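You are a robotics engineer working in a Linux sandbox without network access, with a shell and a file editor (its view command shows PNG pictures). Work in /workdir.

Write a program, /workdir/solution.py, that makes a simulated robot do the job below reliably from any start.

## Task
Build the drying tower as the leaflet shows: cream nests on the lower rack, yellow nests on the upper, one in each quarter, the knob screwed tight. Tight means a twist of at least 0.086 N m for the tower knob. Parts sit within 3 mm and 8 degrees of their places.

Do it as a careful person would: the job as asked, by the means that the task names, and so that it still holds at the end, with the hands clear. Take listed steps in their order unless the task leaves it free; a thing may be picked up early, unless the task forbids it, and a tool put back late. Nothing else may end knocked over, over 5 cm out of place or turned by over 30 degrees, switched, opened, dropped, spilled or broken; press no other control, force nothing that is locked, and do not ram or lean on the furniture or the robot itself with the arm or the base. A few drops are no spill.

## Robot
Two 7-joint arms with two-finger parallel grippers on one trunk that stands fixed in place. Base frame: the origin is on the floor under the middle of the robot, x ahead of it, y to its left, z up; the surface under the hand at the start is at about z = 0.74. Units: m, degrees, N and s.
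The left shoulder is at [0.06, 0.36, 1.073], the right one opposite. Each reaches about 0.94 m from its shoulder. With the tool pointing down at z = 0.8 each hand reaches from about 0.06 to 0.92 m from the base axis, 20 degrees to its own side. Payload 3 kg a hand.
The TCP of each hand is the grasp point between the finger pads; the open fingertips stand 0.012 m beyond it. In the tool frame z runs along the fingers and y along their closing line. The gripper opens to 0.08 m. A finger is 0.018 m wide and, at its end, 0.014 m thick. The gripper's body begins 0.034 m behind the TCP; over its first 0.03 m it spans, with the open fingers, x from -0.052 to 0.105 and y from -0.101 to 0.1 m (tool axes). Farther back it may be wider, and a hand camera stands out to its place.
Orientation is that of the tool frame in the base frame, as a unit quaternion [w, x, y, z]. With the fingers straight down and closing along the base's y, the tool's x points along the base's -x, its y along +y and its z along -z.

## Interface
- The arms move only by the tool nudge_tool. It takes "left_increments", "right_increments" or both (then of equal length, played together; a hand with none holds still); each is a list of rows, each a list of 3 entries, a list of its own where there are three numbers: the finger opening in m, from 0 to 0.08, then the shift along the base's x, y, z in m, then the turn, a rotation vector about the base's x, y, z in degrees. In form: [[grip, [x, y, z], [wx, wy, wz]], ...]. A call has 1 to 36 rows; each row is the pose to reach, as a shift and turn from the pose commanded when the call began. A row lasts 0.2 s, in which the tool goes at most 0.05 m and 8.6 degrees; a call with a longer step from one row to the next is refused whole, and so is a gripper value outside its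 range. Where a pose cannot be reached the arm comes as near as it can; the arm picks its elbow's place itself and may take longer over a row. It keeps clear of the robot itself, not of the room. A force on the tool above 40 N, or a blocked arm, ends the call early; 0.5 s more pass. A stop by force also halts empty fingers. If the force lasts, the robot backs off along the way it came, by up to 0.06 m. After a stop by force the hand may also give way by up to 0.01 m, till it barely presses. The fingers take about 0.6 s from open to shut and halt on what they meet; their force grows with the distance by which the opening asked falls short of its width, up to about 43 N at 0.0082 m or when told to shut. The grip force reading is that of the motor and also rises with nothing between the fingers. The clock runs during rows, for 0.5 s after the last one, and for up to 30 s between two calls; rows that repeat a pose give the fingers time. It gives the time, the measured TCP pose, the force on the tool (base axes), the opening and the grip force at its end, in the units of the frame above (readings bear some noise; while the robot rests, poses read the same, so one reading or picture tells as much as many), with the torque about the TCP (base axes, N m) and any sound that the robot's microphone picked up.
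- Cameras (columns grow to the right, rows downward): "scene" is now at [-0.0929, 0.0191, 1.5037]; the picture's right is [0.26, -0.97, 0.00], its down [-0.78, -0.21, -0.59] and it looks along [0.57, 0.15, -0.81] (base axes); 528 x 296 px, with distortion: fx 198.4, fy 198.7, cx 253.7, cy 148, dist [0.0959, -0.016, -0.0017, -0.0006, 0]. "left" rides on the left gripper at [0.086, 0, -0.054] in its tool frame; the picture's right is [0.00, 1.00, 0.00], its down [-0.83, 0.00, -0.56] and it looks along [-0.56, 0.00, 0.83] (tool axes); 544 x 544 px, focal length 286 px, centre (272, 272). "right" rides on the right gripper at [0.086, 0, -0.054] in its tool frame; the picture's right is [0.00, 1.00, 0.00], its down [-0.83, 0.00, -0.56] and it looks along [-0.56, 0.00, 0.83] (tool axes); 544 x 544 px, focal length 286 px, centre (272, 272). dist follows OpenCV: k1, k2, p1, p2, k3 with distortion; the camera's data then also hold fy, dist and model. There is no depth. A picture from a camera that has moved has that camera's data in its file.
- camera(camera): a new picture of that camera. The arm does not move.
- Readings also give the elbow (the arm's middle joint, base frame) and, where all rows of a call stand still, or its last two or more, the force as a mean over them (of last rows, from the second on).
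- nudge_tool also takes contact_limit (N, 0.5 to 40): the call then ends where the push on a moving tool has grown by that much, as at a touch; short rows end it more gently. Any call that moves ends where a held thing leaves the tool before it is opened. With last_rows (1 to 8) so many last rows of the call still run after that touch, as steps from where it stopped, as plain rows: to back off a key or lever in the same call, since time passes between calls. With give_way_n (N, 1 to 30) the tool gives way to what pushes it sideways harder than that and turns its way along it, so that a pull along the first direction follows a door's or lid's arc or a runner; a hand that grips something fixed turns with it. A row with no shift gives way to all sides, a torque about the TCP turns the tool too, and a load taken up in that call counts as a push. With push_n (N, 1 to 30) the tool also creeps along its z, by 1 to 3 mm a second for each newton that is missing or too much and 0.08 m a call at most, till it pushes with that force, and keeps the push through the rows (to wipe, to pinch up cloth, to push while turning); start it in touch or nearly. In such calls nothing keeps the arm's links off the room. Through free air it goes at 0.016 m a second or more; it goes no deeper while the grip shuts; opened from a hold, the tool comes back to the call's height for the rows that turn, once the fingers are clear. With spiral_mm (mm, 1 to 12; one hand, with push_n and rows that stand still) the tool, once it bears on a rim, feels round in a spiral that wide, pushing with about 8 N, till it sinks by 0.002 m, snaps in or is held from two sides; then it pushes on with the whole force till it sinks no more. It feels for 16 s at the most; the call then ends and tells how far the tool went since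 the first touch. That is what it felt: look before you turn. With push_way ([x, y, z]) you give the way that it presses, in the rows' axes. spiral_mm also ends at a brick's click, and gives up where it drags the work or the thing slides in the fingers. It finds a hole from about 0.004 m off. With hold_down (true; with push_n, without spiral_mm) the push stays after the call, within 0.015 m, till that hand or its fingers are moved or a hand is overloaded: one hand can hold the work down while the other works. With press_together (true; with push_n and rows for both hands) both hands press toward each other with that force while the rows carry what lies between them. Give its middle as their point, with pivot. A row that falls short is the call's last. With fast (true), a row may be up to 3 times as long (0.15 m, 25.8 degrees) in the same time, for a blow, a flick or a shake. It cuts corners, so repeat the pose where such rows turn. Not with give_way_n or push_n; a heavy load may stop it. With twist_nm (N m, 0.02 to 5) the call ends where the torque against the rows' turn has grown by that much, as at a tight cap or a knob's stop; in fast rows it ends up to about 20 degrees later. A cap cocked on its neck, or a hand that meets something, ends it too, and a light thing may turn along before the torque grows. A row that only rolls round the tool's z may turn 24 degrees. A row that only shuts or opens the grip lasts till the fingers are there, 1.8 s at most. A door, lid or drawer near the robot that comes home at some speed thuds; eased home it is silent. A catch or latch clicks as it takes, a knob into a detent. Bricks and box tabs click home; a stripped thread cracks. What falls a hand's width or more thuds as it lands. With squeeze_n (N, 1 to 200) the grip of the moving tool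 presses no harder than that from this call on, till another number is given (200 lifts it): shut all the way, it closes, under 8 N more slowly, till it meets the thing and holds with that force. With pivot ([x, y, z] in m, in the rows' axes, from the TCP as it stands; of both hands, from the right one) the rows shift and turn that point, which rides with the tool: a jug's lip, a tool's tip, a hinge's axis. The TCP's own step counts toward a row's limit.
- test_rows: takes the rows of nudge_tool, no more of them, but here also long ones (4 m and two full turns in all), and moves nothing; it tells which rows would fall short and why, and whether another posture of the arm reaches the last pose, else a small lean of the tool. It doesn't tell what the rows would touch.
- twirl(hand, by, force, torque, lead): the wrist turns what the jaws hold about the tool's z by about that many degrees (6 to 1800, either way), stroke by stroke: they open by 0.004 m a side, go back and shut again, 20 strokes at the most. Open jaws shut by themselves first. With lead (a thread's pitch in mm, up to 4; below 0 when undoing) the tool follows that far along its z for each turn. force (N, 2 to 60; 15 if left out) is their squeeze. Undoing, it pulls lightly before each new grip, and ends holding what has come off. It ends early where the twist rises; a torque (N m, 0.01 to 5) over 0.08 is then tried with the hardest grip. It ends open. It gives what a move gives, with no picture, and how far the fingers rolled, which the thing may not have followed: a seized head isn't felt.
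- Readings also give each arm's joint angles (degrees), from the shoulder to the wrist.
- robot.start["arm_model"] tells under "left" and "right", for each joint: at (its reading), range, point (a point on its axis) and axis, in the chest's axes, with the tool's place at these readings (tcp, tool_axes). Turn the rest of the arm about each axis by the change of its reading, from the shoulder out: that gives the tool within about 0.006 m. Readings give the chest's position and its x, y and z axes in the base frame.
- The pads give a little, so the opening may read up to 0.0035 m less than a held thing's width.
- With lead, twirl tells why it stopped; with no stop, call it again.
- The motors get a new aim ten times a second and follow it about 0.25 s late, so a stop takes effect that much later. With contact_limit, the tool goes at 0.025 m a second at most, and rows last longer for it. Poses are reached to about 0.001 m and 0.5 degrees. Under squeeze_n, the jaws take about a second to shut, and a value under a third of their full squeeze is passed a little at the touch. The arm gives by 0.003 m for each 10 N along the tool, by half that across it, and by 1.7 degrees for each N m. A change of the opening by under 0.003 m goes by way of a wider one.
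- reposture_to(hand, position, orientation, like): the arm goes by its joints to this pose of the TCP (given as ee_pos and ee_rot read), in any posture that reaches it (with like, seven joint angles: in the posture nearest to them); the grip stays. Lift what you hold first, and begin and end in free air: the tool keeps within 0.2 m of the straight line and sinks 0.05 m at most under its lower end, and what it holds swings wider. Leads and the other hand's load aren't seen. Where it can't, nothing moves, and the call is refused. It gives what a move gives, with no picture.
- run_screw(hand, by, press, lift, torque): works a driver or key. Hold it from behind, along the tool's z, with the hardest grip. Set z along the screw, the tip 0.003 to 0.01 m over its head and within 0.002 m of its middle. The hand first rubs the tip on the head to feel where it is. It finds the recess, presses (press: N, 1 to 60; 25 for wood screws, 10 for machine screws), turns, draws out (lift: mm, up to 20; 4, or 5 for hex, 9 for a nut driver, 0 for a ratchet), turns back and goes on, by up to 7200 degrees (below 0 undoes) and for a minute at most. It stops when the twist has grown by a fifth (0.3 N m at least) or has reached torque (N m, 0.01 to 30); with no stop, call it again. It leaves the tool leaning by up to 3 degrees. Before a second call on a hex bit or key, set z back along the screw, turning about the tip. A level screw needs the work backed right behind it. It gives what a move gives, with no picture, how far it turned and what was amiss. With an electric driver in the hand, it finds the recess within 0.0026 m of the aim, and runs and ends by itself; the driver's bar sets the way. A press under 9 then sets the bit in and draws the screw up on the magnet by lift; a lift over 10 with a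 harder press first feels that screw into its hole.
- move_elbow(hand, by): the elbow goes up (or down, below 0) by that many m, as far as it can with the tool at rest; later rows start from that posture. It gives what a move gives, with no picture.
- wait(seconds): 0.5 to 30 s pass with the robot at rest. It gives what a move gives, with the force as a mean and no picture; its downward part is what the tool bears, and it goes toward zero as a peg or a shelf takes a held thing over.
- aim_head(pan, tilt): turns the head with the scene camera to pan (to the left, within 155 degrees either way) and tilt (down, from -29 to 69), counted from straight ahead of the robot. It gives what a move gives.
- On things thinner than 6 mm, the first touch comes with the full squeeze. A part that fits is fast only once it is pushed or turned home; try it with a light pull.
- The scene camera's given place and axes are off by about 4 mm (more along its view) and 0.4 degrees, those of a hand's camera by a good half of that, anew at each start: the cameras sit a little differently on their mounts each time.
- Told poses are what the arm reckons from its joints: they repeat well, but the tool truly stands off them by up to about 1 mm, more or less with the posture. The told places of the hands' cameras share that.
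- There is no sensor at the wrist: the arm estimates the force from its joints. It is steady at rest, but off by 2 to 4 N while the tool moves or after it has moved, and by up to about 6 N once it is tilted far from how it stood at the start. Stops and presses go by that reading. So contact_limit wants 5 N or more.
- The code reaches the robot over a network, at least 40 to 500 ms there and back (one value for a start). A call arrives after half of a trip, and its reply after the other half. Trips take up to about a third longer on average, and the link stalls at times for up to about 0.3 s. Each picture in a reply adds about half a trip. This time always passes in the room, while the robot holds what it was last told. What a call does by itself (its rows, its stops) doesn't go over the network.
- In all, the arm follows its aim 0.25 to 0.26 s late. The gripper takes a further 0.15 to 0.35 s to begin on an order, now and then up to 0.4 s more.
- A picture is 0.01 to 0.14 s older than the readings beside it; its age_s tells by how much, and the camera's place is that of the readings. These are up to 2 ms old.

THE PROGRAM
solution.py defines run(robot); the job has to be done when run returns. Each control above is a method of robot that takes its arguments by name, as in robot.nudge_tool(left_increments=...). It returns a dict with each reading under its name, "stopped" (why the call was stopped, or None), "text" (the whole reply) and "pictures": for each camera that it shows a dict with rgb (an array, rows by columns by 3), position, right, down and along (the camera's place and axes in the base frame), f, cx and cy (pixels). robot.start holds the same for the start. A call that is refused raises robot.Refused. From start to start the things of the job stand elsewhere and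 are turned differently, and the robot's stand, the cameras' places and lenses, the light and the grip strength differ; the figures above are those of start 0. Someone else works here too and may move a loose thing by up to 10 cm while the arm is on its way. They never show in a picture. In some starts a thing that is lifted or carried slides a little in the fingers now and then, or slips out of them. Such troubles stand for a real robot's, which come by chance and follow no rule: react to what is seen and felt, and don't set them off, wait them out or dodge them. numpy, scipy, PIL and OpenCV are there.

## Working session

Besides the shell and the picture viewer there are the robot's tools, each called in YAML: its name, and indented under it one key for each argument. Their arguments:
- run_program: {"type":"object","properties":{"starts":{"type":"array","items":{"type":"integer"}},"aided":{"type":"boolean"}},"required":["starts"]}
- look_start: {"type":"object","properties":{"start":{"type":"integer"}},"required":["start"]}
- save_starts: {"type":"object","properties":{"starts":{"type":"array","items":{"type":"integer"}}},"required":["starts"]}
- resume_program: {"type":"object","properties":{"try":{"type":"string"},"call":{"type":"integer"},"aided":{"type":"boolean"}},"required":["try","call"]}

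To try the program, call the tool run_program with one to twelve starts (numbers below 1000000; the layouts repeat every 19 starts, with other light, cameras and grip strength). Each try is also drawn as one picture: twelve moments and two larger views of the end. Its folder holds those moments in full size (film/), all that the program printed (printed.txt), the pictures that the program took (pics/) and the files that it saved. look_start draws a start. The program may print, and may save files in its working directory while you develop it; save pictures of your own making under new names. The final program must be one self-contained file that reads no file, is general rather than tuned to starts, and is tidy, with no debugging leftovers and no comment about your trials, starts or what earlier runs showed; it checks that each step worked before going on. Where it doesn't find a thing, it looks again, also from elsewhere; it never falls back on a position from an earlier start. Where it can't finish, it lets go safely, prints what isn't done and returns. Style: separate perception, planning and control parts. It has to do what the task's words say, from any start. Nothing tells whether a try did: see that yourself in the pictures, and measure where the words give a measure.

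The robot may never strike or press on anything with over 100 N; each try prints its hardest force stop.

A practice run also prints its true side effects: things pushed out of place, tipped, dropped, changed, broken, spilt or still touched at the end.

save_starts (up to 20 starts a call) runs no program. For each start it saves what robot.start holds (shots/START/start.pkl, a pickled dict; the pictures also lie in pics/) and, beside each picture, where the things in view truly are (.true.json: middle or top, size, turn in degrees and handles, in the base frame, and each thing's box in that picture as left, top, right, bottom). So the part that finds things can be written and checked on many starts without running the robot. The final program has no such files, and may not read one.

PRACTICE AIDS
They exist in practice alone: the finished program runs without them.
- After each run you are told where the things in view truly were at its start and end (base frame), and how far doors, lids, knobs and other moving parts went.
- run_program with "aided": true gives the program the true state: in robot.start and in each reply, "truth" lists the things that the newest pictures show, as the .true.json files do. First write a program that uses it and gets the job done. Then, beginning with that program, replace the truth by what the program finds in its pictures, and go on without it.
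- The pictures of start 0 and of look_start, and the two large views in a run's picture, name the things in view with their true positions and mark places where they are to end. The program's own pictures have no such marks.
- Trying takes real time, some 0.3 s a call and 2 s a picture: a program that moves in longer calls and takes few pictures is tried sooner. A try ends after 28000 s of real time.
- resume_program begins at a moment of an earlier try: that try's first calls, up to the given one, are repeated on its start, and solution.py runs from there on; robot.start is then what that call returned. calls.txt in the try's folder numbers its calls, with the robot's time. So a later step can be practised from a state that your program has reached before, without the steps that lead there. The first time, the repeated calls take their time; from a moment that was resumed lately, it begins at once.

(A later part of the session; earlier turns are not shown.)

```bash
cd /workdir; ls; ls dev runs; wc -l dev/*.py solution.py; cat dev/base2.py; cat dev/cal0.py; cat dev/cal1.py
```

```text
dev
pics
runs
shots
solution.py
start0
dev:
base.py
base2.py
cal0.py
cal0L.npy
cal1.py
mont.py
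ov.py

runs:
002_start0
003_start0
004_start0
005_start0
006_start0
007_start10
007_start15
007_start23
007_start27
007_start33
007_start5
   31 dev/base.py
   52 dev/base2.py
   63 dev/cal0.py
   39 dev/cal1.py
   14 dev/mont.py
   22 dev/ov.py
  115 solution.py
  336 total
import numpy as np, cv2, pickle
from scipy.spatial.transform import Rotation as Rot

DOWN = Rot.from_quat([0, 1, 0, 0])
def quat(q): return Rot.from_quat([q[1], q[2], q[3], q[0]])
def ori(yaw=0, pitch=0, roll=0):
    return Rot.from_euler('z', yaw, degrees=True) * Rot.from_euler('y', -pitch, degrees=True) * Rot.from_euler('x', roll, degrees=True) * DOWN

class Arm:
    def __init__(s, robot, hand):
        s.r, s.h = robot, hand
        s.last = robot.start
        s.p = np.array(s.last[hand + '_ee_pos']); s.R = quat(s.last[hand + '_ee_rot']); s.g = min(0.08, s.last[hand + '_grip_width'])
    def go(s, p=None, R=None, g=None, step=0.045, ang=8, hold=0, **kw):
        p = s.p if p is None else np.array(p, float); R = s.R if R is None else R; g = s.g if g is None else g
        d = p - s.p; w = (R * s.R.inv()).as_rotvec(degrees=True)
        n = max(1, int(np.ceil(max(np.linalg.norm(d) / step, np.linalg.norm(w) / ang))))
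        rows = [[g, list(d * (i + 1) / n), list(w * (i + 1) / n)] for i in range(n)]
        rows += [rows[-1]] * hold
        s.last = s.r.nudge_tool(**{s.h + '_increments': rows}, **kw)
        s.g = g
        if s.last['stopped']:
            print('STOP', s.last['stopped'])
            s.p = np.array(s.last[s.h + '_ee_pos']); s.R = quat(s.last[s.h + '_ee_rot'])
        else: s.p, s.R = p, R
        return s.last
    def look_at(s, target, dist, yaw, elev):
        R = ori(yaw, 90 - 34 - elev)
        al = R.apply([-.56, 0, .83])
        cam = np.array(target) - al * dist
        return s.go(cam - R.apply([.086, 0, -.054]), R)
def setup(robot):
    global L, R, RB
    RB = robot
    L, R = Arm(robot, 'left'), Arm(robot, 'right')
    return L, R
def pic(a, n):
    r = RB.camera(camera=a.h)
    p = r['pictures'][a.h]
    pickle.dump(p, open(n + '.pkl', 'wb'))
    cv2.imwrite(n + '.png', p['rgb'][..., ::-1])
    return r
def say(a, n):
    r = a.last; h = a.h
    print(n, r['time_s'], r[h + '_ee_pos'], 'F', r[h + '_force'], 'M', r[h + '_moment'], 'w', r[h + '_grip_width'], r[h + '_finger_force'], r['stopped'], {k: v for k, v in r.items() if not k.startswith(('left', 'right', 'chest', 'head', 'time', 'text', 'pict', 'truth', 'stopped'))})
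def pick(a, xy, z, yaw, op, sq, n):
    a.go([*xy, .92], ori(yaw), op)
    a.go([*xy, z + .03]); a.go([*xy, z], step=.015, hold=1); say(a, n + ' down')
    a.go(g=0, squeeze_n=sq); say(a, n + ' shut')
    a.go([*xy, .90], step=.03, hold=1); say(a, n + ' up'); pic(a, n + '_held')
def sync(a, r):
    a.last = r; a.p = np.array(r[a.h + '_ee_pos']); a.R = quat(r[a.h + '_ee_rot']); a.g = min(.08, r[a.h + '_grip_width'])
import numpy as np, cv2, pickle, time
from scipy.spatial.transform import Rotation as Rot
from scipy.optimize import least_squares
class View:
    def __init__(s, pic, m=np.zeros(7)):
        s.pic=pic; s.rgb=np.asarray(pic['rgb'])
        R=np.array([pic['right'],pic['down'],pic['along']],float).T
        s.R0=Rot.from_matrix(R).as_matrix(); s.p0=np.array(pic['position'],float); s.c=np.array([pic['cx'],pic['cy']])-.5; s.set(m)
    def set(s,m):
        s.R=s.R0@Rot.from_rotvec(m[3:6]).as_matrix(); s.p=s.p0+s.R0@m[:3]; s.f=s.pic['f']*(1+m[6]); return s
    def proj(s,P):
        q=(np.asarray(P)-s.p)@s.R
        return q[...,:2]/np.maximum(q[...,2:],1e-4)*s.f+s.c
    def ray(s,uv):
        uv=np.asarray(uv,float)
        return np.concatenate([(uv-s.c)/s.f,np.ones(uv.shape[:-1]+(1,))],-1)@s.R.T
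    def back(s,uv,z):
        d=s.ray(uv); return s.p+d*((z-s.p[2])/d[...,2:])
    def ortho(s,c,half,res,z,img=None):
        a=np.arange(-half,half,res)
        P=np.stack(np.broadcast_arrays(c[0]+a[None,:],c[1]+a[:,None],z),-1)
        uv=s.proj(P).astype(np.float32)
        ok=(uv[...,0]>2)&(uv[...,0]<541)&(uv[...,1]>2)&((uv[...,1]<335)|((abs(uv[...,0]-272)<85)&(uv[...,1]<470)))
        return cv2.remap(s.rgb if img is None else img,uv[...,0],uv[...,1],cv2.INTER_CUBIC),ok
def calibrate(V,c,useF=False,z0=.74):
    x=np.zeros(8); res=.001; half=.3
    for it,rad in enumerate((16,5,3)):
        O=[]
        for v in V:
            v.set(x[:7]); im,ok=v.ortho(c,half,res,z0+x[7])
            f=im.astype(np.float32)+4
            g=np.log(f.sum(2)); g=cv2.GaussianBlur(g,(0,0),1.2)-cv2.GaussianBlur(g,(0,0),5)
            b=cv2.GaussianBlur(f,(0,0),2); green=cv2.morphologyEx(((b[...,1]>b[...,0]*1.03)&(b[...,2]>b[...,1]*.55)).astype(np.uint8),cv2.MORPH_CLOSE,cv2.getStructuringElement(cv2.MORPH_ELLIPSE,(19,19)))&ok
            O.append((g,cv2.erode(green.astype(np.uint8),np.ones((21,21))),cv2.erode(ok.astype(np.uint8),np.ones((25+2*rad,25+2*rad)),borderValue=0)))
        M=[];h=10
        for i in range(len(V)):
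            for j in range(i+1,len(V)):
                pts=cv2.goodFeaturesToTrack(O[i][0],80,.01,10,mask=O[i][1]&O[j][1]&O[j][2]&O[i][2],blockSize=9)
                if pts is None: continue
                A=[];B=[]
                for u,w in pts[:,0].astype(int):
                    s=cv2.matchTemplate(O[j][0][w-h-rad:w+h+rad+1,u-h-rad:u+h+rad+1],O[i][0][w-h:w+h+1,u-h:u+h+1],cv2.TM_CCOEFF_NORMED)
                    _,mx,_,(a,b)=cv2.minMaxLoc(s)
                    if mx<.7 or min(a,b)<1 or max(a,b)>2*rad-1: continue
                    da=.5*(s[b,a-1]-s[b,a+1])/(s[b,a-1]-2*mx+s[b,a+1]);db=.5*(s[b-1,a]-s[b+1,a])/(s[b-1,a]-2*mx+s[b+1,a])
                    A.append((u,w));B.append((u+a+da-rad,w+b+db-rad))
                if len(A)<3: continue
                W=lambda P:np.c_[np.array(P)*res-half+c[:2],np.full(len(P),z0+x[7])]
                M.append((i,j,V[i].proj(W(A)),V[j].proj(W(B))))
        def r(x):
            for v in V:v.set(x[:7])
            return np.concatenate([(V[i].back(a,z0+x[7])-V[j].back(b,z0+x[7]))[:,:2].ravel()/.0005 for i,j,a,b in M]+[x/np.array([.004,.004,.006,.007,.007,.007,.01 if useF else 1e-6,.005])])
        x=least_squares(r,x,loss='soft_l1' if it==0 else 'cauchy',x_scale=.001).x
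        e=r(x)[:-8]*.5
        print(it,len(e)//2,np.round(x*1000,2),'med',np.median(np.abs(e)).round(3))
    return x
if __name__=='__main__':
    V=[View(pickle.load(open(f'runs/003_start0/cal{k}.pkl','rb'))) for k in range(7)]
    for F in(True,False):
        t=time.time();x=calibrate(V,np.array([.5,.15]),F);print(time.time()-t)
    np.save('dev/cal0L.npy',x)
    for sub in([0,1,2,3],[0,3,4,6],[1,2,4,5]):
        calibrate([V[i] for i in sub],np.array([.5,.15]))
import sys;sys.path.insert(0,'dev')
from cal0 import *
def matches(V,c,z,rad):
    res=.001; half=.3;O=[]
    for v in V:
        im,ok=v.ortho(c,half,res,z)
        f=im.astype(np.float32)+4
        g=np.log(f.sum(2)); g=cv2.GaussianBlur(g,(0,0),1.2)-cv2.GaussianBlur(g,(0,0),5)
        b=cv2.GaussianBlur(f,(0,0),2); green=cv2.morphologyEx(((b[...,1]>b[...,0]*1.03)&(b[...,2]>b[...,1]*.55)).astype(np.uint8),cv2.MORPH_CLOSE,cv2.getStructuringElement(cv2.MORPH_ELLIPSE,(19,19)))&ok
        O.append((g,cv2.erode(green.astype(np.uint8),np.ones((21,21))),cv2.erode(ok.astype(np.uint8),np.ones((25+2*rad,25+2*rad)),borderValue=0)))
    M=[];h=10
    for i in range(len(V)):
        for j in range(i+1,len(V)):
            pts=cv2.goodFeaturesToTrack(O[i][0],80,.01,10,mask=O[i][1]&O[j][1]&O[j][2]&O[i][2],blockSize=9)
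            if pts is None: continue
            A=[];B=[]
            for u,w in pts[:,0].astype(int):
                s=cv2.matchTemplate(O[j][0][w-h-rad:w+h+rad+1,u-h-rad:u+h+rad+1],O[i][0][w-h:w+h+1,u-h:u+h+1],cv2.TM_CCOEFF_NORMED)
                _,mx,_,(a,b)=cv2.minMaxLoc(s)
                if mx<.75 or min(a,b)<1 or max(a,b)>2*rad-1: continue
                da=.5*(s[b,a-1]-s[b,a+1])/(s[b,a-1]-2*mx+s[b,a+1]);db=.5*(s[b-1,a]-s[b+1,a])/(s[b-1,a]-2*mx+s[b+1,a])
                A.append((u,w));B.append((u+a+da-rad,w+b+db-rad))
            if len(A)<3: continue
            W=lambda P:np.c_[np.array(P)*res-half+c[:2],np.full(len(P),z)]
            M.append((i,j,V[i].proj(W(A)),V[j].proj(W(B))))
    return M
if __name__=='__main__':
    x0=np.load('dev/cal0L.npy')
    V=[View(pickle.load(open(f'runs/003_start0/cal{k}.pkl','rb')),x0[:7]) for k in range(7)]
    M=matches(V,np.array([.5,.15]),.74,3)
    for sf,sz in((.02,.005),(1e-6,.005),(1e-6,.0003)):
        n=len(V)
        sig=np.r_[.004,.004,.006,.007,.007,.007,sf,sz,np.tile([.0005]*3+[.0015]*3,n)]
        def r(x):
            for k,v in enumerate(V):v.set(x[:7]+np.r_[x[8+6*k:14+6*k],0])
            return np.concatenate([(V[j].proj(V[i].back(a,.74+x[7]))-b).ravel()/.3 for i,j,a,b in M]+[x/sig])
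        x=least_squares(r,np.r_[x0*0,np.zeros(6*n)],loss='soft_l1',x_scale=.001).x
        print(np.round(x[:8]*1000,2),np.median(abs(r(x)[:-len(x)]))*.3);print(np.round(x[8:].reshape(-1,6)*1000,1))
    np.save('dev/cal0L.npy',x[:8])
```

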